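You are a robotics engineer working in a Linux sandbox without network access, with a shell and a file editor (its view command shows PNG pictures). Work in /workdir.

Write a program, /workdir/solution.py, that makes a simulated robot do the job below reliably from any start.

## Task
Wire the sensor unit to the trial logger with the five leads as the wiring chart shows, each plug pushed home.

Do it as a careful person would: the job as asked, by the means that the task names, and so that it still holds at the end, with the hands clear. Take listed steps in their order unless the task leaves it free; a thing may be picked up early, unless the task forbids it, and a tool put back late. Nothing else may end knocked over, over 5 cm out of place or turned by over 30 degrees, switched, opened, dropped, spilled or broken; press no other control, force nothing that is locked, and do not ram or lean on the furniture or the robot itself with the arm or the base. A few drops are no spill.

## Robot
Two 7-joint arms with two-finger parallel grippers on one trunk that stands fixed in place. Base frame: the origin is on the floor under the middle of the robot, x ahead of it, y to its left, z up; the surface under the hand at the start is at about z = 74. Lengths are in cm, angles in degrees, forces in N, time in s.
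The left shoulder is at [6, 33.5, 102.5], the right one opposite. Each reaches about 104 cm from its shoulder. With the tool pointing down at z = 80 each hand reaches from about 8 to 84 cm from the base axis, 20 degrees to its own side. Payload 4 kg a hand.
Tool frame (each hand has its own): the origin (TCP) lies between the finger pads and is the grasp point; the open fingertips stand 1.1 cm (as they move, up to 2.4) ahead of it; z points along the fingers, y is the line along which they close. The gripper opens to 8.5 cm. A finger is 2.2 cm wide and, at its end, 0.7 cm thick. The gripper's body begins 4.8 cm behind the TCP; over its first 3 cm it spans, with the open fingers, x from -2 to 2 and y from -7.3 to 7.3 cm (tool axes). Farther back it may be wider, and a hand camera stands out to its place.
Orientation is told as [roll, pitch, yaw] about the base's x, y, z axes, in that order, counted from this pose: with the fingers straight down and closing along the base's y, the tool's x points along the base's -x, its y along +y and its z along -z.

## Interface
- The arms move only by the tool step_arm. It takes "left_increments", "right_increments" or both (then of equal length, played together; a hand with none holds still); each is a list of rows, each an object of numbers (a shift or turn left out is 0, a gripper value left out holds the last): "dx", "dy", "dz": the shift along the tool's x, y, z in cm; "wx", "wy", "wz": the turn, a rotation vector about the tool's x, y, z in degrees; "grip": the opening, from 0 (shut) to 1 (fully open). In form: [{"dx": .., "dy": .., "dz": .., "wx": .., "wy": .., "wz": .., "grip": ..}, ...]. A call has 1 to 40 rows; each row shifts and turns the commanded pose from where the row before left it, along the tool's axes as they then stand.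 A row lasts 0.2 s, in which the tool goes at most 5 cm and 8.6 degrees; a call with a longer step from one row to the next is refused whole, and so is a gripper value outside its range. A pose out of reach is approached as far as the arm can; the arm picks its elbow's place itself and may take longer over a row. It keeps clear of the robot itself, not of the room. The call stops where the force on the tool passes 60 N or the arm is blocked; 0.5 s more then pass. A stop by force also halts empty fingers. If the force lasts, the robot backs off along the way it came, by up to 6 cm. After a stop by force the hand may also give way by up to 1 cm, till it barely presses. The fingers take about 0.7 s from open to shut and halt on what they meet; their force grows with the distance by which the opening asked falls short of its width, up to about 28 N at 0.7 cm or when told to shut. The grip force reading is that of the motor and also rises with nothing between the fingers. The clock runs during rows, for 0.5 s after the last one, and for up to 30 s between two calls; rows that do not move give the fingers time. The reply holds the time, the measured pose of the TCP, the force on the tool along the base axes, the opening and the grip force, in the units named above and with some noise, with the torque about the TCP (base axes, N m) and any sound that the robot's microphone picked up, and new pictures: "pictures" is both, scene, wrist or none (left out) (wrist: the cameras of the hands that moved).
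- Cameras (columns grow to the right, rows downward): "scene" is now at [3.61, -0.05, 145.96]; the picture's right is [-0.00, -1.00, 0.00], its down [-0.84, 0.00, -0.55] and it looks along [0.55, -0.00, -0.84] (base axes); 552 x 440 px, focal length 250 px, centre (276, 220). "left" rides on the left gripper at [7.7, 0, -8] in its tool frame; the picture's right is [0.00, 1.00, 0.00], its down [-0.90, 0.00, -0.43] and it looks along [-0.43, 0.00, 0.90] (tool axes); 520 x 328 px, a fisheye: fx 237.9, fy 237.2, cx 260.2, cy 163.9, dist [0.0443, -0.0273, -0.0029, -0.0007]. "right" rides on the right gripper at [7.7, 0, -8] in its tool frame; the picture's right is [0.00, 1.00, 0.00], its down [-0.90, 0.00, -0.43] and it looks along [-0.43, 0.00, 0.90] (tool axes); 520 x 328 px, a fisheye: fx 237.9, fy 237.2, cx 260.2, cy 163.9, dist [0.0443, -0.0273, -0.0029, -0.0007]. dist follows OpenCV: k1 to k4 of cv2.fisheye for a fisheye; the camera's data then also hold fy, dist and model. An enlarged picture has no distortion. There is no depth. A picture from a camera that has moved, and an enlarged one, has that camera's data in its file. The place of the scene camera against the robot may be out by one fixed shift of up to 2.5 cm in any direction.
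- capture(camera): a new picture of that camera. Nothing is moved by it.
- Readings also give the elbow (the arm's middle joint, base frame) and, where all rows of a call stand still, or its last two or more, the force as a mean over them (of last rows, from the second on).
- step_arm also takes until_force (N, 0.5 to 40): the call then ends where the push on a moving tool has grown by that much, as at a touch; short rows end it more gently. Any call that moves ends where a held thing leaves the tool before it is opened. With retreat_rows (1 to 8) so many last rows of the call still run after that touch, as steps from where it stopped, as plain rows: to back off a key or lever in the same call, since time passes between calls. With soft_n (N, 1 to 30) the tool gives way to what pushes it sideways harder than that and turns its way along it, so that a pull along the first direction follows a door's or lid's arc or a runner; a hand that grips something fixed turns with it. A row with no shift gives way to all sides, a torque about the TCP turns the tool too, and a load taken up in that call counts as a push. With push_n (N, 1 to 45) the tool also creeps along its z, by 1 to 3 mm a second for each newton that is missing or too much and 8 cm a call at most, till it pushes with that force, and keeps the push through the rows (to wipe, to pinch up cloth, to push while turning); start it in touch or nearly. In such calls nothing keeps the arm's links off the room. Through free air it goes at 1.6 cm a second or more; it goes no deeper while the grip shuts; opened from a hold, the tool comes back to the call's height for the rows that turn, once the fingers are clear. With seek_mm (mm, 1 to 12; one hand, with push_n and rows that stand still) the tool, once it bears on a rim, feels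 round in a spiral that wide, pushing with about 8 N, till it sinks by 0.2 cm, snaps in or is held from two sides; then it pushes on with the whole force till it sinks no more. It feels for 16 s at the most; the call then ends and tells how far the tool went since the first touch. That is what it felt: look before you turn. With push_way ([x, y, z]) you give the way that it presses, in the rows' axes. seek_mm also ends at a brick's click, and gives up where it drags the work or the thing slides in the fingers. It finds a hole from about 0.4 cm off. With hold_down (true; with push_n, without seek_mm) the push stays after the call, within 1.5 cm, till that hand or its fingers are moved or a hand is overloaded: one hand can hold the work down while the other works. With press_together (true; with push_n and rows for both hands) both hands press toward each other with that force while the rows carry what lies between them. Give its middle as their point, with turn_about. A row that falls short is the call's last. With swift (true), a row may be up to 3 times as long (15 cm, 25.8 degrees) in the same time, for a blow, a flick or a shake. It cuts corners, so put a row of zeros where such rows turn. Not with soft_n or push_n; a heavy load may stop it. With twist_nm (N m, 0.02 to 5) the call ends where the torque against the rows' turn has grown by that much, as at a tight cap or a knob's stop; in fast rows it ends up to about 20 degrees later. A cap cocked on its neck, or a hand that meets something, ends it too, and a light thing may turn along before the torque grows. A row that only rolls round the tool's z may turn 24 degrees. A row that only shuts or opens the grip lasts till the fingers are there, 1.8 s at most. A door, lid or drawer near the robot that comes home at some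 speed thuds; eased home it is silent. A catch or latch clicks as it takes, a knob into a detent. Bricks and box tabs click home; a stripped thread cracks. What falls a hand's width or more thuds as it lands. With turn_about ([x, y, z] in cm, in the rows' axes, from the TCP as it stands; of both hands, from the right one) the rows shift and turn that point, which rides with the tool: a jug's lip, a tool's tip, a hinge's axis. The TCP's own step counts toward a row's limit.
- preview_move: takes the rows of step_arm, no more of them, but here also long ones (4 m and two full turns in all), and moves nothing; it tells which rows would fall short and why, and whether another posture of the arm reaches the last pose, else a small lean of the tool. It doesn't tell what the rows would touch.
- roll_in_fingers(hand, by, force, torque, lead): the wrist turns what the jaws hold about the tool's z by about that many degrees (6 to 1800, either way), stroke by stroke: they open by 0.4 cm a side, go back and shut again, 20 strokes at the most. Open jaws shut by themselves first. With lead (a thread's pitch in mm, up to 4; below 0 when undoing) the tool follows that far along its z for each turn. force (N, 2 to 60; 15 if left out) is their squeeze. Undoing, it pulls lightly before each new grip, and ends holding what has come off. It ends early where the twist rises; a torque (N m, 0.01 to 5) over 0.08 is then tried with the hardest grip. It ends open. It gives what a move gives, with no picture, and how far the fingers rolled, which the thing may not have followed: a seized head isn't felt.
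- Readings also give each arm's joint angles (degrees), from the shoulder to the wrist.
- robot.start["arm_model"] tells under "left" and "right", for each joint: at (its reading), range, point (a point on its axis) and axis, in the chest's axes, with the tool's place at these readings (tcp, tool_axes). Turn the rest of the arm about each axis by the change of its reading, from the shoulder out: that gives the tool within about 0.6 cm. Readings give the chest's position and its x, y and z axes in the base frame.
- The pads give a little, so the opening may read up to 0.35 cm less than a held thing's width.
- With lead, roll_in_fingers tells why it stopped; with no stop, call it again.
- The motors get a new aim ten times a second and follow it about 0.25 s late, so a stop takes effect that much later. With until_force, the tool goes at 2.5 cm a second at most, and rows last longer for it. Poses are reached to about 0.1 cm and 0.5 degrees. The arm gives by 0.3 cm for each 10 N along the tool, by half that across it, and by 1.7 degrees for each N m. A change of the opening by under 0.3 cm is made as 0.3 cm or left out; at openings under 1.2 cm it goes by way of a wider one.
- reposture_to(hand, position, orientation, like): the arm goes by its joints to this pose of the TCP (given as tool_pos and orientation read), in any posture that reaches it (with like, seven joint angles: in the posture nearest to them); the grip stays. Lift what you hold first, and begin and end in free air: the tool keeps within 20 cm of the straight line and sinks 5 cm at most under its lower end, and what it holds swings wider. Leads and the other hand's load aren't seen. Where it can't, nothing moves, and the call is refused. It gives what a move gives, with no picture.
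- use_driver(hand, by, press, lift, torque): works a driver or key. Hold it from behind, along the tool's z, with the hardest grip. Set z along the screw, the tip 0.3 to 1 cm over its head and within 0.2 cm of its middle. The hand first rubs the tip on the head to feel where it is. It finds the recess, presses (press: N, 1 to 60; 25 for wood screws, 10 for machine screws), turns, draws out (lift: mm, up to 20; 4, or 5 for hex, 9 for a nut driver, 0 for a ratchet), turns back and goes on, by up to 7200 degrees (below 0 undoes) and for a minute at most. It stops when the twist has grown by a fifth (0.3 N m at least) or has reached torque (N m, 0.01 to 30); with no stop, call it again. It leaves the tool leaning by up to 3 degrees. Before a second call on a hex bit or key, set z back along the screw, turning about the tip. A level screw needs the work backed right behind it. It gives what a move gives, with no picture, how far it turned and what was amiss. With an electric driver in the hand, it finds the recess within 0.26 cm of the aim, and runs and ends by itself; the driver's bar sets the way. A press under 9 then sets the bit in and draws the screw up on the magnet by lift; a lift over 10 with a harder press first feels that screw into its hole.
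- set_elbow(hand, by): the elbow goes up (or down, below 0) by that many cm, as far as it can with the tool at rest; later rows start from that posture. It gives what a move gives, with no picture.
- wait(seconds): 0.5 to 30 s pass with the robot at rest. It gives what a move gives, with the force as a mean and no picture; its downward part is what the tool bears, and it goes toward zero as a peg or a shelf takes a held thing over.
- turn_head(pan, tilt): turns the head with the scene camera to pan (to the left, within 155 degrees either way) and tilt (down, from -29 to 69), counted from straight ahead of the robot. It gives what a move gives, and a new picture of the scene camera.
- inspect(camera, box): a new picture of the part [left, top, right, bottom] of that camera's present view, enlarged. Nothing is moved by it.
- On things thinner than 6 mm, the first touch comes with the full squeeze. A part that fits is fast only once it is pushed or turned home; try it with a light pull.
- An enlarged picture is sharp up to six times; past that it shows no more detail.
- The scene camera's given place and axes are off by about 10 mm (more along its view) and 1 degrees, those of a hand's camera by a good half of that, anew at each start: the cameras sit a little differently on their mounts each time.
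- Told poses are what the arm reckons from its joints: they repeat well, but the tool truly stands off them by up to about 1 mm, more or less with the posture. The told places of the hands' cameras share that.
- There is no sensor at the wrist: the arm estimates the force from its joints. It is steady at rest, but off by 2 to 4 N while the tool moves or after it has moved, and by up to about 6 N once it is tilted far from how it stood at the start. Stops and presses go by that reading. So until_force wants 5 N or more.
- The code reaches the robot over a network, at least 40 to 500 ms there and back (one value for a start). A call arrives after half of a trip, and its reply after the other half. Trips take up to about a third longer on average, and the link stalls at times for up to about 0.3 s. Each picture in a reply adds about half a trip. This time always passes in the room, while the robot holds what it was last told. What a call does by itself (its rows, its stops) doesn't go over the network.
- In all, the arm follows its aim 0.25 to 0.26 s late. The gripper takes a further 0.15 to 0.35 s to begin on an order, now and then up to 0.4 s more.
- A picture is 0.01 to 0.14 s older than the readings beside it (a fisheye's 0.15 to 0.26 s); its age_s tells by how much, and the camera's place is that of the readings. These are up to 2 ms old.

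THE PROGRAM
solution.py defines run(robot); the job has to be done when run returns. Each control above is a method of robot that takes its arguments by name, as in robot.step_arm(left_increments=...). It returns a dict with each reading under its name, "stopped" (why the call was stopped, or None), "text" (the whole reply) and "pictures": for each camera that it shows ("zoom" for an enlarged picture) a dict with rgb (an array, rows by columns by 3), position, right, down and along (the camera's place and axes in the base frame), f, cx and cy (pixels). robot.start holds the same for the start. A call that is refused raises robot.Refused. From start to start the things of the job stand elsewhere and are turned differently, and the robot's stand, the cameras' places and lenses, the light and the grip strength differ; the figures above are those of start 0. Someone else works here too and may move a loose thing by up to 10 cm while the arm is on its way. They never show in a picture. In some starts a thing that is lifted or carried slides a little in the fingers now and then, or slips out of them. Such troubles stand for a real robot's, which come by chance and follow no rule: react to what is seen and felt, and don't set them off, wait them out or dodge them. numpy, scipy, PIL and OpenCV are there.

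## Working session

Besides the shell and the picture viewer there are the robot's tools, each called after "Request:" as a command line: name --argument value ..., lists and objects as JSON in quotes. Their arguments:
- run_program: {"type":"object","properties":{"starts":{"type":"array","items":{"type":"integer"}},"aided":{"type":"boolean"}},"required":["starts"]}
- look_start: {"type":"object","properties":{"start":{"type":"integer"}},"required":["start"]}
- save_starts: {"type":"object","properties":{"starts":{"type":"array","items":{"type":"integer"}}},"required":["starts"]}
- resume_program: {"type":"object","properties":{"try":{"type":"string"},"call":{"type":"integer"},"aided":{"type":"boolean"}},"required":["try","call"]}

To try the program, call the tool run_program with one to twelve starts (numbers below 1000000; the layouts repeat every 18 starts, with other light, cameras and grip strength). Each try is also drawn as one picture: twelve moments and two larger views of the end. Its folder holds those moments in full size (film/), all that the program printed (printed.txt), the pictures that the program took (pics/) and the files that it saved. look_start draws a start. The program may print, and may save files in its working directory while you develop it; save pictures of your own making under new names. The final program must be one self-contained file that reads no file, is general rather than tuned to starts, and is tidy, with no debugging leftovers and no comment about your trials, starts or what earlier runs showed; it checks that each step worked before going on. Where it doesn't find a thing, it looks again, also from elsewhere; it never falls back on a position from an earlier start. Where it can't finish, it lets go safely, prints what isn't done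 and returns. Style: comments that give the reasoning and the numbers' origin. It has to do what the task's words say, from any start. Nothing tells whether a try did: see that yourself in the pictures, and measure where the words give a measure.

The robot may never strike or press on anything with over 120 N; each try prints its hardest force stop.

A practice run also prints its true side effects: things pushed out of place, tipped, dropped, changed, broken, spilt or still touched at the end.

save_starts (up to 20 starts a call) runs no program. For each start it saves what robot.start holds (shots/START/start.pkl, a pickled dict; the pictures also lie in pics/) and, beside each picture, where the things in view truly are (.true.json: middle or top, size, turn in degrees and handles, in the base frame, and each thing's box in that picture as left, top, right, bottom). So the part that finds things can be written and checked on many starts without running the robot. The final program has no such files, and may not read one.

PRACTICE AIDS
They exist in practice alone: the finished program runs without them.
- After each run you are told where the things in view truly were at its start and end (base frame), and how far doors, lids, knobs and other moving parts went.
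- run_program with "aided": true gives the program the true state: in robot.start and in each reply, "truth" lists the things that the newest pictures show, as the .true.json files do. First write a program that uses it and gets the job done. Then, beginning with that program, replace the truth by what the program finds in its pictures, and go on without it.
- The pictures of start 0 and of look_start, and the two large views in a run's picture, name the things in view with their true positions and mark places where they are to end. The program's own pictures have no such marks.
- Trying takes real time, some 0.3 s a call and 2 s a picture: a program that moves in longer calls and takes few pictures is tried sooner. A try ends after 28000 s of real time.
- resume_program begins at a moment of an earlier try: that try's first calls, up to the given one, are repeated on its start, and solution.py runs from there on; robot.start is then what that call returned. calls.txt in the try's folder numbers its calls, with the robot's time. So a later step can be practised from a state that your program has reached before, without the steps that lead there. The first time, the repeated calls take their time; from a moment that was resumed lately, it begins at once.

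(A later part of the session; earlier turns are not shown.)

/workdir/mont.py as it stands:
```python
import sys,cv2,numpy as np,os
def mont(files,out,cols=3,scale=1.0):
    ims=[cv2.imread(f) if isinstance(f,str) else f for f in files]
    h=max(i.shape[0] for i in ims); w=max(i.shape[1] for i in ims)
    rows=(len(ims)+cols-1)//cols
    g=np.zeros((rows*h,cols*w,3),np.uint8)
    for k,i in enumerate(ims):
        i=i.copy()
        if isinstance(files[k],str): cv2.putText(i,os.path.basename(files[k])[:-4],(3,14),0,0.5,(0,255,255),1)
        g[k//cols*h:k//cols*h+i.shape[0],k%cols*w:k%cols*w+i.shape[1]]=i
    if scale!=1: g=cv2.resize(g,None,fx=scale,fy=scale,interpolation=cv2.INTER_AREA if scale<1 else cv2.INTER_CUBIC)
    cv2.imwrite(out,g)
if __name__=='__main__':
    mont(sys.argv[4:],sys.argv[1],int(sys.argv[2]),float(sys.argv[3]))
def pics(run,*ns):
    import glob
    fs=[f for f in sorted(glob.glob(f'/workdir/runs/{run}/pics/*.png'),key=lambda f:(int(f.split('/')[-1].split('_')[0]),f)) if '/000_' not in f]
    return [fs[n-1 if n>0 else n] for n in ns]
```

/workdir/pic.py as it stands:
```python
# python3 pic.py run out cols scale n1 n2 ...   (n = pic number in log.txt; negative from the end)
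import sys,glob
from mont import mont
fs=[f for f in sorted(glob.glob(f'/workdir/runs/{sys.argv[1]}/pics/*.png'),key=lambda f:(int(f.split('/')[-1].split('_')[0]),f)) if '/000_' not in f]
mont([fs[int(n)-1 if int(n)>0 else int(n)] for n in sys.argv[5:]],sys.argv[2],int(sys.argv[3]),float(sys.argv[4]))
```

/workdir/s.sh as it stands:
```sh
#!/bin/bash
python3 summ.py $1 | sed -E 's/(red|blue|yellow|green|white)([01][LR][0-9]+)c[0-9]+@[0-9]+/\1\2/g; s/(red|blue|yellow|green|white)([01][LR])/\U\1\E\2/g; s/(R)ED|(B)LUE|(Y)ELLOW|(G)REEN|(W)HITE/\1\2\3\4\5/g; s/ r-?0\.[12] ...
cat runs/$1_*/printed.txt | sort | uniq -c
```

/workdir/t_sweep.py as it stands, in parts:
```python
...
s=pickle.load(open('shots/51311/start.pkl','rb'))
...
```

View /workdir/v/a.png

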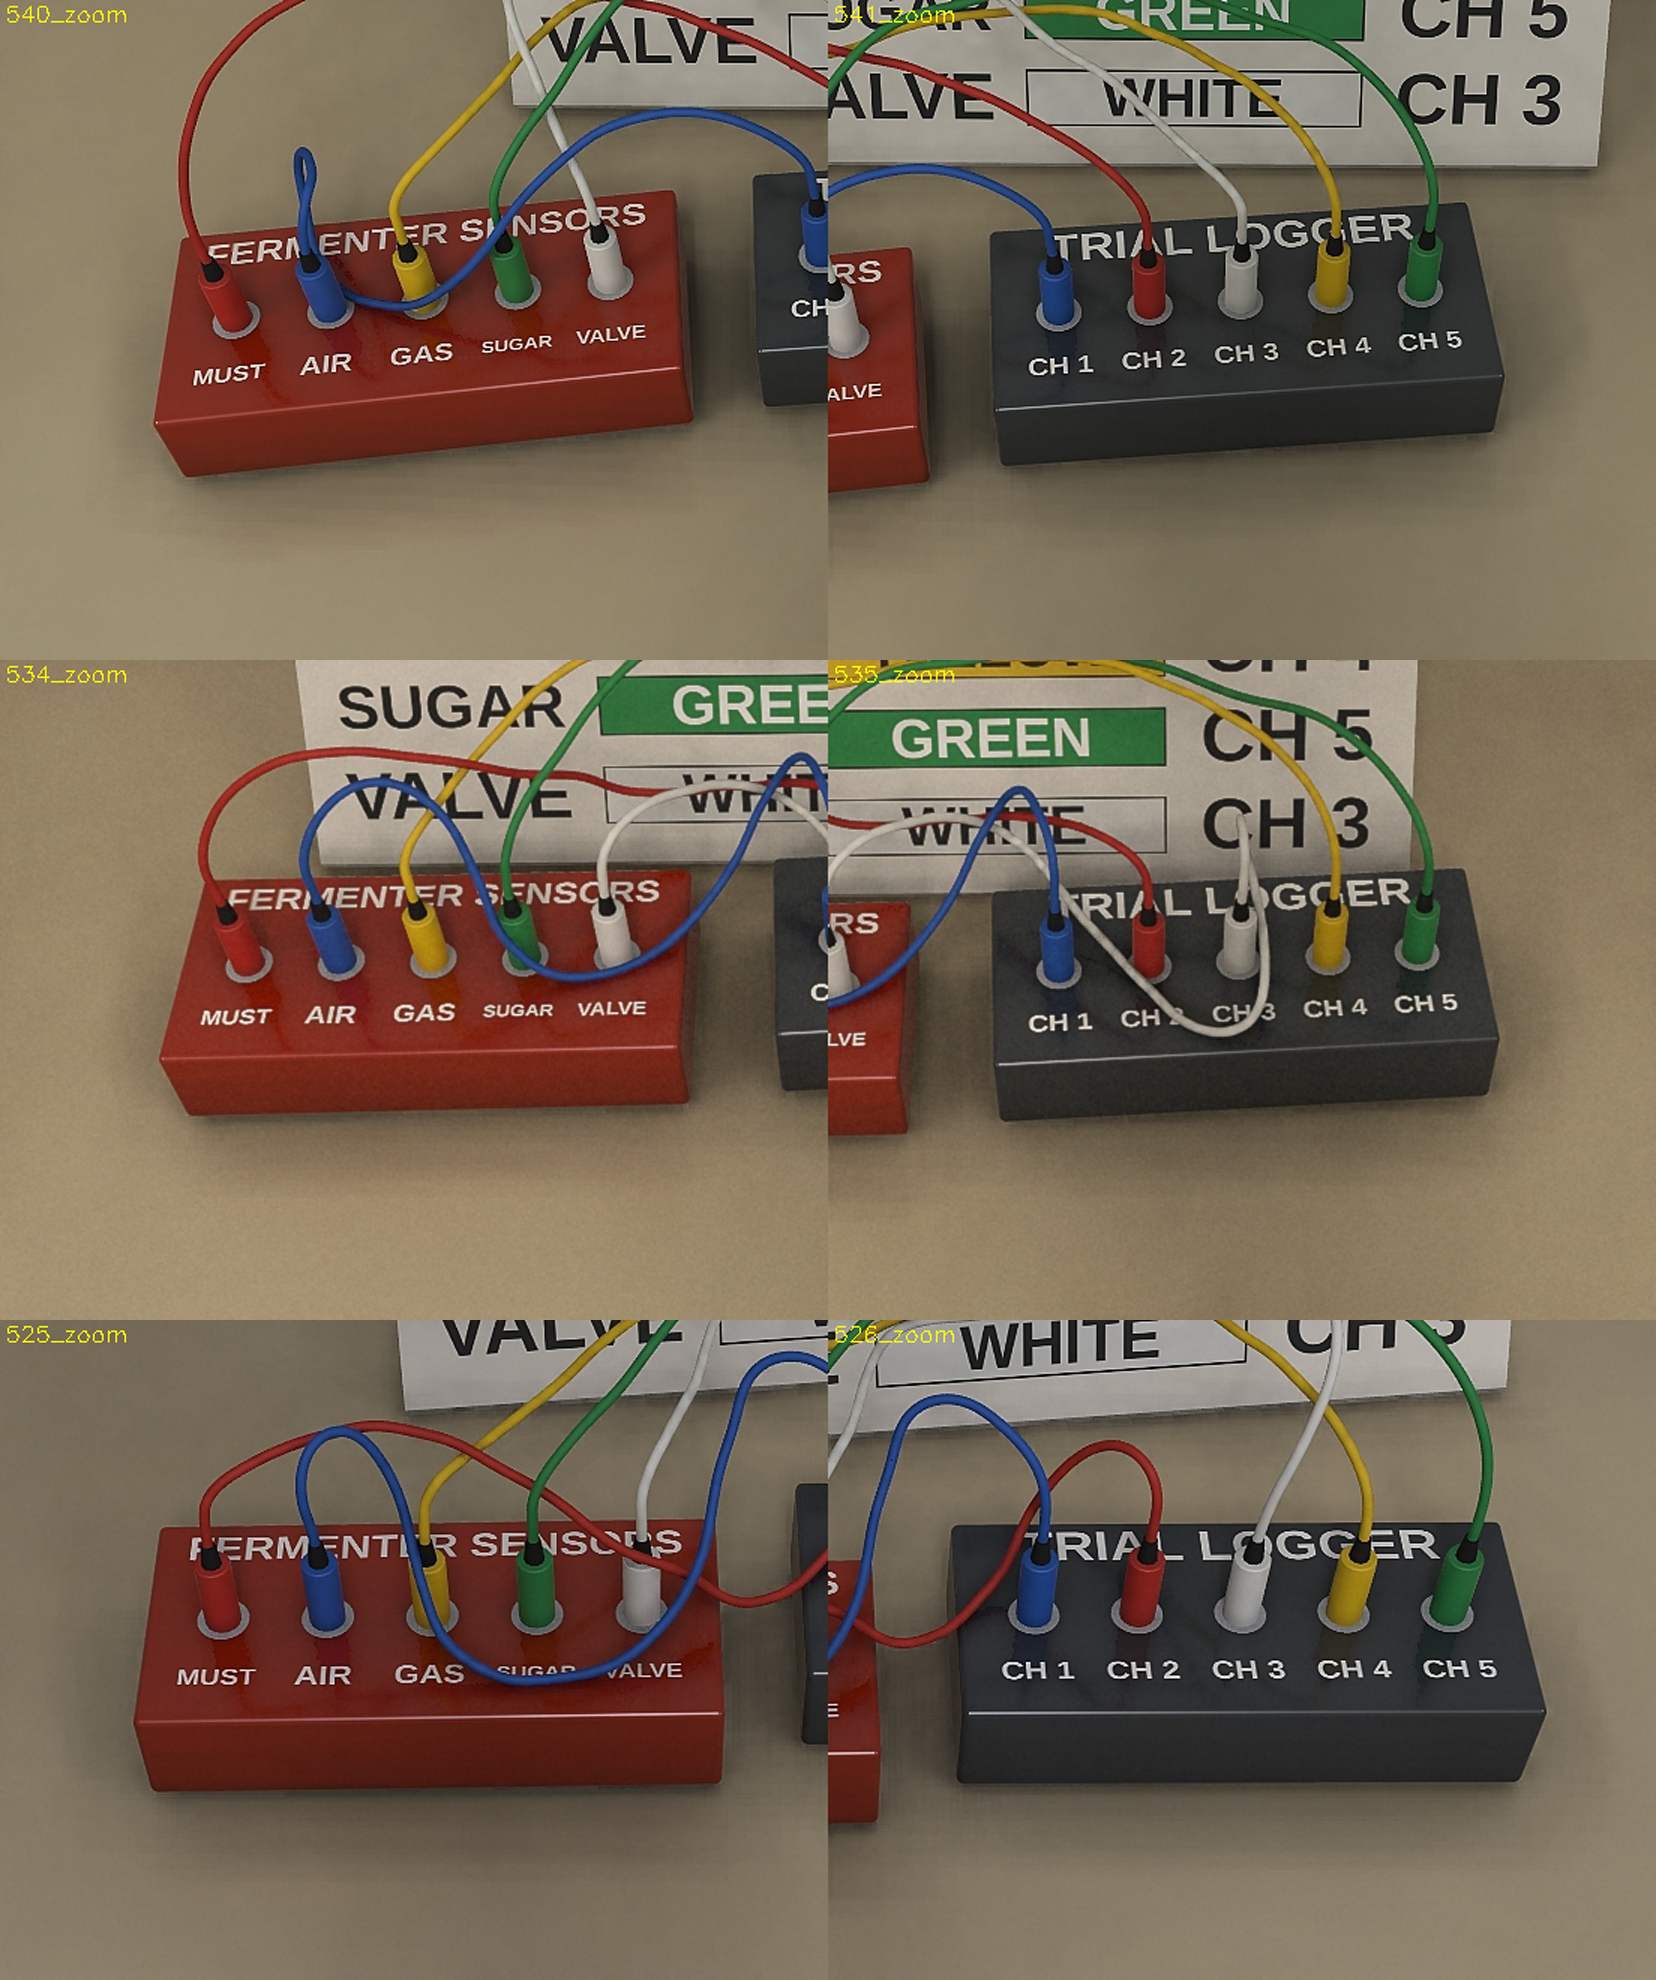

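Request:
run_program --starts '[57601,58557,59513,60469,61425,62381,63336,64293,65234,66194,67146,68097]'

```text
start 57601: the program ran to its end; ended at 956 s after 445 calls; force stops 0; side effects: none; picture: runs/037_start57601/film.png
truly, at the start (base frame, cm): red lead middle [36.3, -16.6, 74.3]; red plug middle [36.3, 8.3, 74.7], turned 179.0 degrees; red plug middle [36.3, -41.5, 74.7], turned 0.0 degrees; blue lead middle [46.5, -7.6, 74.3]; blue plug middle [45.8, 16.2, 74.7], turned 17.0 degrees; blue plug middle [47.3, -31.1, 74.7], turned -157.0 degrees; yellow lead middle [26.7, -13.4, 74.3]; yellow plug middle [28.0, 11.4, 74.7], turned 177.0 degrees; yellow plug middle [25.5, -38.3, 74.7], turned -2.0 degrees; green lead middle [45.2, 1.2, 74.4]; green plug middle [42.0, 25.9, 74.7], turned -173.0 degrees; green plug middle [48.5, -23.4, 74.7], turned 8.0 degrees; white lead middle [33.3, -5.8, 74.3]; white plug middle [32.7, 18.9, 74.7], turned 3.0 degrees; white plug middle [27.4, -29.5, 74.8], turned 136.0 degrees; sensor unit middle [56.0, 8.2, 76.4], turned -97.0 degrees
truly, at the end (base frame, cm): red lead middle [56.7, 1.4, 83.1]; red plug middle [57.0, 16.2, 79.4], turned -57.0 degrees; red plug middle [57.4, -13.2, 79.4], turned -178.0 degrees; blue lead middle [57.2, 1.6, 83.9]; blue plug middle [56.5, 12.2, 79.4], turned -66.0 degrees; blue plug middle [57.5, -9.2, 79.4], turned 172.0 degrees; yellow lead middle [60.7, -4.7, 88.3]; yellow plug middle [57.0, -21.2, 79.4], turned -171.0 degrees; green lead middle [60.4, -10.3, 89.3]; green plug middle [55.5, 4.3, 79.4], turned -9.0 degrees; green plug middle [56.9, -25.2, 79.4], turned 166.0 degrees; white lead middle [62.8, -9.8, 88.4]; white plug middle [55.0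, 0.3, 79.4], turned 2.0 degrees; white plug middle [57.2, -17.2, 79.4], turned 111.0 degrees

start 58557: the program ran to its end; ended at 992 s after 469 calls; force stops 0; side effects: none; picture: runs/037_start58557/film.png
truly, at the start (base frame, cm): red lead middle [28.9, -1.2, 74.3]; red plug middle [29.4, 23.7, 74.7], turned 178.0 degrees; red plug middle [28.5, -26.1, 74.7], turned -1.0 degrees; blue lead middle [49.7, 2.6, 74.3]; blue plug middle [49.1, 27.5, 74.7], turned -179.0 degrees; blue plug middle [50.4, -22.3, 74.7], turned 2.0 degrees; yellow lead middle [25.0, 13.7, 74.3]; yellow plug middle [24.1, 38.6, 74.7], turned -178.0 degrees; yellow plug middle [26.0, -11.1, 74.7], turned 3.0 degrees; green lead middle [44.1, 15.7, 74.3]; green plug middle [48.6, 40.2, 74.7], turned 169.0 degrees; green plug middle [39.6, -8.8, 74.7], turned -10.0 degrees; white lead middle [31.9, 14.6, 74.3]; white plug middle [30.1, 39.4, 74.7], turned -176.0 degrees; white plug middle [33.8, -10.2, 74.7], turned 5.0 degrees; sensor unit middle [57.6, 23.2, 76.4], turned -88.0 degrees
truly, at the end (base frame, cm): red lead middle [61.5, 17.8, 89.2]; red plug middle [57.4, 31.2, 79.4], turned 50.0 degrees; red plug middle [59.0, 1.5, 79.4], turned -173.0 degrees; blue lead middle [59.2, 14.1, 83.7]; blue plug middle [57.5, 27.2, 79.4], turned -123.0 degrees; blue plug middle [58.7, 5.5, 79.4], turned -173.0 degrees; yellow lead middle [64.1, 7.8, 86.3]; yellow plug middle [57.6, 23.2, 79.4], turned 14.0 degrees; yellow plug middle [59.5, -6.5, 79.4], turned 148.0 degrees; green lead middle [61.2, 5.8, 87.3]; green plug middle [57.7, 19.2, 79.4], turned 2.0 degrees; green plug middle [59.8, -10.5, 79.4], turned 169.0 degrees; white lead middle [60.6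, 2.8, 82.4]; white plug middle [57.8, 15.2, 79.4], turned 1.0 degrees; white plug middle [59.2, -2.5, 79.4], turned 168.0 degrees; sensor unit middle [57.6, 23.2, 76.4], turned -88.0 degrees

start 59513: the program ran to its end; ended at 952 s after 506 calls; force stops 0; side effects: none; picture: runs/037_start59513/film.png
truly, at the start (base frame, cm): red lead middle [36.1, 11.9, 74.3]; red plug middle [34.8, 36.7, 74.7], turned 4.0 degrees; red plug middle [36.1, -13.0, 74.7], turned 5.0 degrees; blue lead middle [45.0, 14.1, 74.3]; blue plug middle [44.5, 39.0, 74.7], turned -179.0 degrees; blue plug middle [45.5, -10.8, 74.7], turned 2.0 degrees; yellow lead middle [26.6, 3.1, 74.3]; yellow plug middle [27.1, 28.0, 74.7], turned 178.0 degrees; yellow plug middle [26.1, -21.8, 74.7], turned -1.0 degrees; green lead middle [48.3, 5.0, 74.3]; green plug middle [47.5, 29.8, 74.7], turned -179.0 degrees; green plug middle [49.1, -19.9, 74.7], turned 2.0 degrees; white lead middle [34.0, 0.6, 74.3]; white plug middle [34.2, 25.5, 74.7], turned 179.0 degrees; white plug middle [33.9, -24.3, 74.7], turned 0.0 degrees; sensor unit middle [56.0, 23.1, 76.4], turned -95.0 degrees
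truly, at the end (base frame, cm): red lead middle [60.1, 17.5, 89.1]; red plug middle [56.7, 31.1, 79.4], turned 4.0 degrees; red plug middle [56.2, 1.2, 79.4], turned -173.0 degrees; blue lead middle [61.0, 17.7, 90.2]; blue plug middle [56.4, 27.1, 79.4], turned 37.0 degrees; blue plug middle [56.1, 5.2, 79.4], turned 176.0 degrees; yellow lead middle [60.9, 9.6, 88.1]; yellow plug middle [56.0, 23.1, 79.4], turned 44.0 degrees; yellow plug middle [56.5, -6.8, 79.4], turned -170.0 degrees; green lead middle [58.9, 5.7, 89.5]; green plug middle [55.6, 19.1, 79.4], turned 35.0 degrees; green plug middle [56.6, -10.8, 79.4], turned -176.0 degrees; white lead middle [61.2, 9.3, 88.2]; white plug middle [55.3, 15.2, 79.4], turned -12.0 degrees; white plug middle [56.4, -2.8, 79.4], turned -171.0 degrees; sensor unit middle [56.0, 23.1, 76.4], turned -95.0 degrees

start 60469: the program ran to its end; ended at 850 s after 478 calls; force stops 0; side effects: none; picture: runs/037_start60469/film.png
truly, at the start (base frame, cm): red lead middle [36.2, 3.3, 74.3]; red plug middle [35.2, 28.2, 74.7], turned -178.0 degrees; red plug middle [37.1, -21.6, 74.7], turned 3.0 degrees; blue lead middle [48.5, 14.7, 74.3]; blue plug middle [48.5, 39.6, 74.8], turned 15.0 degrees; blue plug middle [48.1, -10.2, 74.7], turned 179.0 degrees; yellow lead middle [25.7, 12.2, 74.3]; yellow plug middle [24.8, 37.1, 74.7], turned -178.0 degrees; yellow plug middle [26.7, -12.6, 74.7], turned 3.0 degrees; green lead middle [45.7, 1.5, 74.3]; green plug middle [41.9, 26.1, 74.7], turned -172.0 degrees; green plug middle [49.6, -23.1, 74.7], turned 9.0 degrees; white lead middle [31.6, 4.0, 74.3]; white plug middle [30.3, 28.9, 74.7], turned -177.0 degrees; white plug middle [32.9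, -20.8, 74.7], turned 4.0 degrees; sensor unit middle [54.6, 22.1, 76.4], turned -83.0 degrees
truly, at the end (base frame, cm): red lead middle [59.2, 17.2, 89.1]; red plug middle [53.5, 30.1, 79.4], turned 58.0 degrees; red plug middle [57.4, 1.1, 79.4], turned -175.0 degrees; blue lead middle [56.5, 20.2, 84.8]; blue plug middle [54.0, 26.1, 79.4], turned -39.0 degrees; blue plug middle [57.1, 5.1, 79.4], turned -113.0 degrees; yellow lead middle [61.9, 7.9, 87.4]; yellow plug middle [54.6, 22.1, 79.4], turned 19.0 degrees; yellow plug middle [58.1, -6.9, 79.4], turned -179.0 degrees; green lead middle [60.9, 3.4, 89.2]; green plug middle [55.1, 18.2, 79.4], turned 11.0 degrees; green plug middle [58.4, -10.9, 79.4], turned 131.0 degrees; white lead middle [62.8, 9.2, 88.3]; white plug middle [55.6, 14.2, 79.4], turned 54.0 degrees; white plug middle [57.7, -2.9, 79.4], turned 180.0 degrees; sensor unit middle [54.5, 22.1, 76.4], turned -82.0 degrees

start 61425: the program ran to its end; ended at 774 s after 448 calls; force stops 0; side effects: none; picture: runs/037_start61425/film.png
truly, at the start (base frame, cm): red lead middle [45.7, -0.6, 74.3]; red plug middle [38.9, 22.9, 74.7], turned 22.0 degrees; red plug middle [46.2, -25.3, 74.7], turned 176.0 degrees; blue lead middle [50.6, 10.9, 74.3]; blue plug middle [51.9, 35.8, 74.7], turned 177.0 degrees; blue plug middle [49.4, -14.0, 74.7], turned -2.0 degrees; yellow lead middle [32.4, 19.6, 74.4]; yellow plug middle [40.2, 42.8, 74.7], turned -16.0 degrees; yellow plug middle [31.2, -3.9, 74.7], turned -166.0 degrees; green lead middle [44.0, 11.5, 74.4]; green plug middle [44.9, 36.1, 74.7], turned 2.0 degrees; green plug middle [43.3, -13.2, 74.7], turned 179.0 degrees; white lead middle [35.0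, 14.5, 74.3]; white plug middle [34.7, 39.3, 74.7], turned -10.0 degrees; white plug middle [35.7, -10.4, 74.7], turned 180.0 degrees; trial logger middle [59.6, -4.3, 76.4], turned -100.0 degrees
truly, at the end (base frame, cm): red lead middle [64.4, 15.3, 89.1]; red plug middle [60.8, 29.3, 79.4], turned 43.0 degrees; red plug middle [60.3, -0.3, 79.4], turned 171.0 degrees; blue lead middle [66.0, 11.5, 87.7]; blue plug middle [60.7, 25.3, 79.4], turned 52.0 degrees; blue plug middle [60.9, 3.6, 79.4], turned 166.0 degrees; yellow lead middle [64.5, 6.0, 88.4]; yellow plug middle [60.6, 21.3, 79.4], turned 26.0 degrees; yellow plug middle [58.9, -8.2, 79.4], turned 126.0 degrees; green lead middle [63.8, 3.1, 88.6]; green plug middle [60.5, 17.3, 79.4], turned 7.0 degrees; green plug middle [58.2, -12.2, 79.4], turned 149.0 degrees; white lead middle [67.0, 3.1, 87.8]; white plug middle [60.4, 13.3, 79.4], turned -4.0 degrees; white plug middle [59.6, -4.3, 79.4], turned 149.0 degrees

start 62381: the program ran to its end; ended at 1057 s after 468 calls; force stops 0; side effects: none; picture: runs/037_start62381/film.png
truly, at the start (base frame, cm): red lead middle [42.1, -5.2, 74.3]; red plug middle [36.1, 18.6, 74.7], turned -167.0 degrees; red plug middle [41.4, -29.7, 74.7], turned -14.0 degrees; blue lead middle [47.0, 9.8, 74.3]; blue plug middle [46.5, 34.7, 74.7], turned -179.0 degrees; blue plug middle [47.6, -15.1, 74.7], turned 2.0 degrees; yellow lead middle [30.8, 8.3, 74.3]; yellow plug middle [35.6, 32.2, 74.7], turned 177.0 degrees; yellow plug middle [25.2, -15.5, 74.7], turned -4.0 degrees; green lead middle [41.1, 3.4, 74.4]; green plug middle [39.8, 26.7, 74.7], turned 26.0 degrees; green plug middle [38.1, -20.6, 74.7], turned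 -176.0 degrees; white lead middle [29.7, 6.7, 74.4]; white plug middle [30.7, 31.0, 74.7], turned 158.0 degrees; white plug middle [29.4, -18.0, 74.7], turned -13.0 degrees; trial logger middle [56.4, -6.9, 76.4], turned -85.0 degrees
truly, at the end (base frame, cm): red lead middle [56.8, 11.2, 85.5]; red plug middle [56.5, 25.6, 79.4], turned -64.0 degrees; red plug middle [56.1, -2.9, 79.4], turned -172.0 degrees; blue lead middle [60.6, 12.9, 90.6]; blue plug middle [56.1, 21.6, 79.4], turned 33.0 degrees; blue plug middle [55.8, 1.1, 79.4], turned -179.0 degrees; yellow lead middle [61.4, 2.7, 88.0]; yellow plug middle [55.6, 17.6, 79.4], turned 13.0 degrees; yellow plug middle [56.8, -10.8, 79.4], turned 135.0 degrees; green lead middle [61.1, -1.0, 88.5]; green plug middle [55.1, 13.7, 79.4], turned 0.0 degrees; green plug middle [57.1, -14.8, 79.4], turned 146.0 degrees; white lead middle [62.7, 2.3, 87.3]; white plug middle [54.6, 9.7, 79.4], turned -17.0 degrees; white plug middle [56.5, -6.9, 79.4], turned -131.0 degrees

start 63336: the program ran to its end; ended at 1003 s after 514 calls; force stops 0; side effects: none; picture: runs/037_start63336/film.png
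truly, at the start (base frame, cm): red lead middle [35.5, 10.5, 74.3]; red plug middle [37.0, 35.4, 74.7], turned 174.0 degrees; red plug middle [34.9, -14.4, 74.7], turned -1.0 degrees; blue lead middle [44.9, 18.6, 74.3]; blue plug middle [45.2, 43.5, 74.7], turned 179.0 degrees; blue plug middle [44.7, -6.3, 74.7], turned 0.0 degrees; yellow lead middle [33.3, 24.6, 74.3]; yellow plug middle [38.2, 49.0, 74.7], turned 168.0 degrees; yellow plug middle [28.5, 0.2, 74.7], turned -11.0 degrees; green lead middle [41.0, 9.6, 74.3]; green plug middle [42.5, 34.4, 74.7], turned 176.0 degrees; green plug middle [39.6, -15.3, 74.7], turned -3.0 degrees; white lead middle [28.4, 13.6, 74.3]; white plug middle [30.3, 38.4, 74.7], turned 175.0 degrees; white plug middle [26.6, -11.2, 74.7], turned -4.0 degrees; sensor unit middle [56.6, 26.7, 76.4], turned -94.0 degrees
truly, at the end (base frame, cm): red lead middle [62.3, 21.0, 88.1]; red plug middle [57.2, 34.7, 79.4], turned 6.0 degrees; red plug middle [57.6, 5.6, 79.4], turned 169.0 degrees; blue lead middle [61.8, 16.1, 87.5]; blue plug middle [56.9, 30.7, 79.4], turned -8.0 degrees; blue plug middle [58.7, 9.4, 79.4], turned 110.0 degrees; yellow lead middle [55.6, 14.2, 81.4]; yellow plug middle [56.6, 26.7, 79.4], turned 15.0 degrees; yellow plug middle [55.4, -2.1, 79.4], turned -135.0 degrees; green lead middle [61.3, 9.1, 86.7]; green plug middle [56.3, 22.7, 79.4], turned 27.0 degrees; green plug middle [54.3, -6.0, 79.4], turned 159.0 degrees; white lead middle [63.7, 12.7, 86.1]; white plug middle [56.0, 18.7, 79.4], turned 27.0 degrees; white plug middle [56.5, 1.7, 79.4], turned 171.0 degrees; sensor unit middle [56.6, 26.7, 76.4], turned -94.0 degrees

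start 64293: the program ran to its end; ended at 931 s after 509 calls; force stops 0; side effects: none; picture: runs/037_start64293/film.png
truly, at the start (base frame, cm): red lead middle [43.4, -16.3, 74.3]; red plug middle [42.8, 8.5, 74.7], turned -179.0 degrees; red plug middle [44.0, -41.2, 74.7], turned 2.0 degrees; blue lead middle [59.0, -14.7, 74.3]; blue plug middle [53.8, 9.7, 74.7], turned 13.0 degrees; blue plug middle [63.9, -39.1, 74.7], turned -170.0 degrees; yellow lead middle [29.9, -5.7, 74.3]; yellow plug middle [30.3, 19.2, 74.7], turned 179.0 degrees; yellow plug middle [29.5, -30.6, 74.7], turned 1.0 degrees; green lead middle [39.5, -14.8, 74.3]; green plug middle [40.7, 10.1, 74.7], turned 174.0 degrees; green plug middle [39.4, -39.7, 74.7], turned 0.0 degrees; white lead middle [37.0, 0.4, 74.3]; white plug middle [37.3, 25.2, 74.7], turned 177.0 degrees; white plug middle [30.3, -23.1, 74.8], turned 20.0 degrees; trial logger middle [59.3, -18.4, 76.5], turned -87.0 degrees
truly, at the end (base frame, cm): red lead middle [64.6, -0.7, 89.5]; red plug middle [62.7, 14.9, 79.4], turned -95.0 degrees; red plug middle [59.2, -14.4, 79.4], turned -175.0 degrees; blue lead middle [60.0, -3.6, 82.6]; blue plug middle [62.7, 10.9, 79.4], turned 157.0 degrees; blue plug middle [59.0, -10.4, 79.4], turned 176.0 degrees; yellow lead middle [66.2, -8.9, 88.1]; yellow plug middle [59.6, -22.4, 79.4], turned 159.0 degrees; green lead middle [65.0, -10.8, 89.4]; green plug middle [62.9, 2.9, 79.4], turned 29.0 degrees; green plug middle [59.8, -26.4, 79.4], turned -178.0 degrees; white lead middle [68.0, -12.1, 88.1]; white plug middle [63.0, -1.1, 79.4], turned -1.0 degrees; white plug middle [59.4, -18.4, 79.4], turned 167.0 degrees

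start 65234: the program ran to its end; ended at 802 s after 455 calls; force stops 0; side effects: none; picture: runs/037_start65234/film.png
truly, at the start (base frame, cm): red lead middle [40.8, 10.3, 74.3]; red plug middle [40.0, 35.2, 74.7], turned -179.0 degrees; red plug middle [41.6, -14.6, 74.7], turned 2.0 degrees; blue lead middle [53.5, 11.5, 74.3]; blue plug middle [55.0, 36.4, 74.7], turned 176.0 degrees; blue plug middle [52.1, -13.3, 74.7], turned -3.0 degrees; yellow lead middle [31.5, 9.5, 74.3]; yellow plug middle [30.5, 34.4, 74.7], turned -178.0 degrees; yellow plug middle [32.5, -15.4, 74.7], turned 3.0 degrees; green lead middle [48.3, -1.5, 74.3]; green plug middle [44.9, 23.2, 74.7], turned -173.0 degrees; green plug middle [51.8, -26.1, 74.7], turned 8.0 degrees; white lead middle [35.6, -4.8, 74.3]; white plug middle [34.4, 20.1, 74.7], turned -178.0 degrees; white plug middle [36.8, -29.7, 74.7], turned 3.0 degrees; sensor unit middle [59.7, 18.3, 76.4], turned -92.0 degrees
truly, at the end (base frame, cm): red lead middle [65.4, 13.8, 88.8]; red plug middle [60.1, 26.2, 79.4], turned 81.0 degrees; red plug middle [63.7, -2.8, 79.4], turned -172.0 degrees; blue lead middle [64.5, 14.0, 91.4]; blue plug middle [59.9, 22.3, 79.4], turned 33.0 degrees; blue plug middle [63.1, 1.1, 79.4], turned -164.0 degrees; yellow lead middle [67.5, 4.5, 87.7]; yellow plug middle [59.8, 18.3, 79.4], turned -12.0 degrees; yellow plug middle [65.0, -10.7, 79.4], turned -127.0 degrees; green lead middle [66.3, 1.7, 89.2]; green plug middle [59.6, 14.3, 79.4], turned 40.0 degrees; green plug middle [65.6, -14.6, 79.4], turned -166.0 degrees; white lead middle [67.3, 6.3, 88.2]; white plug middle [59.4, 10.3, 79.4], turned 45.0 degrees; white plug middle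 [64.4, -6.8, 79.4], turned -168.0 degrees

start 66194: the program ran to its end; ended at 923 s after 497 calls; force stops 0; side effects: none; picture: runs/037_start66194/film.png
truly, at the start (base frame, cm): red lead middle [46.1, -6.6, 74.3]; red plug middle [42.3, 18.0, 74.7], turned 1.0 degrees; red plug middle [49.2, -31.4, 74.7], turned -173.0 degrees; blue lead middle [58.1, -1.5, 74.2]; blue plug middle [54.6, 23.2, 74.7], turned -172.0 degrees; blue plug middle [61.8, -26.1, 75.0], turned 53.0 degrees; yellow lead middle [31.9, 2.7, 74.3]; yellow plug middle [31.2, 27.6, 74.7], turned -179.0 degrees; yellow plug middle [32.7, -22.2, 74.7], turned 2.0 degrees; green lead middle [50.3, 14.2, 74.3]; green plug middle [48.3, 39.0, 74.7], turned -176.0 degrees; green plug middle [52.4, -10.6, 74.7], turned 5.0 degrees; white lead middle [43.5, 13.9, 74.3]; white plug middle [43.5, 38.8, 74.7], turned 180.0 degrees; white plug middle [43.5, -10.9, 74.7], turned 0.0 degrees; trial logger middle [62.7, -9.5, 76.5], turned -92.0 degrees
truly, at the end (base frame, cm): red lead middle [68.0, 9.4, 87.5]; red plug middle [62.6, 24.4, 79.4], turned 12.0 degrees; red plug middle [62.9, -5.5, 79.4], turned 169.0 degrees; blue lead middle [64.9, 6.7, 83.1]; blue plug middle [62.7, 20.4, 79.4], turned -121.0 degrees; blue plug middle [63.0, -1.5, 79.4], turned 176.0 degrees; yellow lead middle [68.0, 0.6, 87.1]; yellow plug middle [62.7, 16.4, 79.4], turned -8.0 degrees; yellow plug middle [62.6, -13.5, 79.4], turned 138.0 degrees; green lead middle [66.3, -0.6, 87.6]; green plug middle [62.8, 12.4, 79.4], turned 2.0 degrees; green plug middle [62.4, -17.5, 79.4], turned -112.0 degrees; white lead middle [69.1, 2.7, 86.0]; white plug middle [62.9, 8.4, 79.4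], turned 1.0 degrees; white plug middle [62.7, -9.5, 79.4], turned -108.0 degrees

start 67146: the program ran to its end; ended at 850 s after 477 calls; force stops 0; side effects: none; picture: runs/037_start67146/film.png
truly, at the start (base frame, cm): red lead middle [44.9, -5.0, 74.3]; red plug middle [45.5, 19.7, 74.7], turned 0.0 degrees; red plug middle [43.1, -29.7, 74.7], turned 178.0 degrees; blue lead middle [56.0, -2.2, 74.3]; blue plug middle [55.2, 22.7, 74.7], turned -179.0 degrees; blue plug middle [56.9, -27.0, 74.7], turned 2.0 degrees; yellow lead middle [36.8, 6.1, 74.3]; yellow plug middle [37.2, 30.9, 74.7], turned 179.0 degrees; yellow plug middle [36.5, -18.8, 74.7], turned 0.0 degrees; green lead middle [61.6, 15.5, 74.3]; green plug middle [65.0, 40.2, 74.7], turned 169.0 degrees; green plug middle [58.1, -9.1, 74.7], turned -6.0 degrees; white lead middle [45.3, 6.3, 74.3]; white plug middle [41.3, 30.8, 74.7], turned -173.0 degrees; white plug middle [48.3, -18.4, 74.7], turned 1.0 degrees; trial logger middle [67.2, -6.8, 76.4], turned -89.0 degrees
truly, at the end (base frame, cm): red lead middle [66.5, 11.9, 84.0]; red plug middle [65.1, 26.2, 79.4], turned -14.0 degrees; red plug middle [67.1, -2.9, 79.4], turned -178.0 degrees; blue lead middle [67.6, 8.8, 83.2]; blue plug middle [65.1, 22.2, 79.4], turned -81.0 degrees; blue plug middle [67.0, 1.1, 79.4], turned -175.0 degrees; yellow lead middle [71.2, 3.6, 88.5]; yellow plug middle [65.1, 18.2, 79.4], turned -7.0 degrees; yellow plug middle [67.3, -10.8, 79.4], turned 168.0 degrees; green lead middle [65.0, 1.8, 83.9]; green plug middle [65.1, 14.2, 79.4], turned 7.0 degrees; green plug middle [67.4, -14.9, 79.4], turned -112.0 degrees; white lead middle [72.9, 2.1, 88.9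]; white plug middle [65.1, 10.2, 79.4], turned -8.0 degrees; white plug middle [67.2, -6.9, 79.4], turned 175.0 degrees

start 68097: the program ran to its end; ended at 824 s after 471 calls; force stops 0; side effects: none; picture: runs/037_start68097/film.png
truly, at the start (base frame, cm): red lead middle [28.9, -1.2, 74.3]; red plug middle [29.4, 23.7, 74.7], turned 178.0 degrees; red plug middle [28.5, -26.1, 74.7], turned -1.0 degrees; blue lead middle [49.7, 2.6, 74.3]; blue plug middle [49.1, 27.5, 74.7], turned -179.0 degrees; blue plug middle [50.4, -22.3, 74.7], turned 2.0 degrees; yellow lead middle [25.0, 13.7, 74.3]; yellow plug middle [24.1, 38.6, 74.7], turned -178.0 degrees; yellow plug middle [26.0, -11.1, 74.7], turned 3.0 degrees; green lead middle [44.1, 15.7, 74.3]; green plug middle [48.6, 40.2, 74.7], turned 169.0 degrees; green plug middle [39.6, -8.8, 74.7], turned -10.0 degrees; white lead middle [31.9, 14.6, 74.3]; white plug middle [30.1, 39.4, 74.7], turned -176.0 degrees; white plug middle [33.8, -10.2, 74.7], turned 5.0 degrees; sensor unit middle [57.6, 23.2, 76.4], turned -88.0 degrees
truly, at the end (base frame, cm): red lead middle [62.9, 17.2, 87.9]; red plug middle [57.4, 31.2, 79.4], turned 48.0 degrees; red plug middle [59.0, 1.5, 79.4], turned -174.0 degrees; blue lead middle [59.7, 14.3, 84.3]; blue plug middle [57.5, 27.2, 79.4], turned -121.0 degrees; blue plug middle [58.7, 5.5, 79.4], turned 178.0 degrees; yellow lead middle [63.8, 7.7, 87.1]; yellow plug middle [57.6, 23.2, 79.4], turned 10.0 degrees; yellow plug middle [59.5, -6.5, 79.4], turned 153.0 degrees; green lead middle [63.7, 4.6, 87.9]; green plug middle [57.7, 19.2, 79.4], turned 7.0 degrees; green plug middle [59.7, -10.5, 79.4], turned 171.0 degrees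; white lead middle [64.1, 8.6, 84.8]; white plug middle [59.2, -2.5, 79.4], turned 158.0 degrees; sensor unit middle [57.6, 23.2, 76.4], turned -88.0 degrees
```

```bash
cd /workdir; ./s.sh 037; python3 t_sweep.py 037; grep -c "blocked" runs/037*/log.txt | grep -v ":0"; tail -qn1 runs/037*/log.txt | awk '{printf "%d ",$4}'; for k in 57601 64293 68097; do python3 pic.py 037_start$k v/k$k.png 2 1.2 -2 -1; done;  python3 -c "
import cv2,numpy as np
cv2.imwrite('v/a.png',np.vstack([cv2.imread('v/k%s.png'%c) for c in (57601,64293,68097)]))"
```

```text
57601 t=952 W0L50 W1R50 Y1L60 Y0R50 R1R60 R0R50 sh-g@462 G0L50 G1L50 sh-b@618 B1R50 B0R50 REVISIT@769 
58557 t=988 Y0R60 sh-y@144 Y1L50 R1R50 R0R50 W0L60 W1L50 sh-g@505 G0L60 G1L40 sh-b@661 B1R40 B0L60 r-0.37 REVISIT@814 r-0.34 
59513 t=950 Y1R50 Y0R50 W1R50 sh-w@269 W0R50 R1R40 R0L50 sh-b@491 sh-b@521 B1R40 sh-b@613 sh-b@643 B0R40 sh-g@735 sh-g@764 G1R60 G0R50 
60469 t=848 Y0R60 sh-y@142 Y1L50 W1R50 W0R50 R1R50 R0R50 sh-g@502 G0R50 G1L40 sh-b@661 sh-b@690 B1L50 B0R50 
61425 t=772 Y0R60 sh-y@141 Y1L50 W0R60 W1L50 G0L60 G1L40 R1R50 R0L50 sh-b@622 sh-b@651 B1L50 B0L60 
62381 t=1052 W0R50 W1L50 Y0L60 Y1L50 G0R40 G1L50 R1R50 R0R50 sh-b@604 sh-b@633 B1L50 B0R40 r-0.53 REVISIT@791 r-0.46 
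63336 t=1000 W1R40 sh-w@138 W0R50 sh-y@240 Y0R50 REF@290 Y1L50 R1R40 R0L50 sh-g@528 G1R50 G0R50 sh-b@685 B0L60 B1L50 REVISIT@849 REVISIT@899 REVISIT@945 
64293 t=929 sh-b@73 TIP_BOX@85 sh-b@127 TIP_BOX@139 W0L50 W1R50 Y0L50 sh-y@368 Y1L50 G1R60 sh-g@530 G0R50 R1R60 R0R50 sh-b@751 B1R50 B0R50 REF@840 
65234 t=800 Y0L60 sh-y@137 Y1L40 W1R50 W0R50 R1R50 R0R50 sh-g@497 G1R50 G0R50 sh-b@652 B1L50 B0R50 
66194 t=921 sh-b@74 TIP_BOX@86 Y0L50 Y1L50 R1R50 sh-r@320 R0R50 W0L50 W1L40 sh-g@546 G0L50 G1L50 sh-b@702 sh-b@731 B1R50 B0R40 
67146 t=848 sh-g@74 TIP_BOX@86 Y0L50 sh-y@191 Y1L50 W0L50 W1L50 R1R50 R0R50 sh-b@549 B1R50 B0L50 sh-g@701 G0L40 G1L50 
68097 t=822 Y0R60 sh-y@143 Y1L50 R1R50 R0R50 W0L60 W1L50 sh-g@525 G0L60 G1L50 sh-b@682 B1R40 B0R50 
037_start57601 1 90 x-mid 25 (>24: 1) |y| 75 z 145 xmin 16 elbow |y| 49 xmin 5
037_start58557 3 95 x-mid 23 (>24: 0) |y| 74 z 145 xmin 17 elbow |y| 54 xmin 4
037_start59513 5 89 x-mid 17 (>24: 0) |y| 71 z 145 xmin 19 elbow |y| 65 xmin 4
037_start60469 7 100 x-mid 24 (>24: 1) |y| 81 z 143 xmin 12 elbow |y| 68 xmin -8
037_start61425 9 87 x-mid 23 (>24: 0) |y| 70 z 143 xmin 19 elbow |y| 57 xmin 6
037_start62381 11 108 x-mid 25 (>24: 2) |y| 75 z 159 xmin 11 elbow |y| 56 xmin 4
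037_start63336 12 103 x-mid 23 (>24: 0) |y| 80 z 147 xmin 17 elbow |y| 64 xmin 6
037_start64293 15 94 x-mid 23 (>24: 0) |y| 83 z 146 xmin 11 elbow |y| 67 xmin -9
037_start65234 2 91 x-mid 24 (>24: 0) |y| 75 z 146 xmin 23 elbow |y| 55 xmin 4
037_start66194 8 92 x-mid 22 (>24: 0) |y| 71 z 138 xmin 19 elbow |y| 49 xmin 6
037_start67146 6 86 x-mid 20 (>24: 0) |y| 71 z 145 xmin 18 elbow |y| 50 xmin 4
037_start68097 3 95 x-mid 24 (>24: 0) |y| 75 z 157 xmin 17 elbow |y| 54 xmin 4
126 146 169 144 125 126 174 152 135 148 132 143 
```

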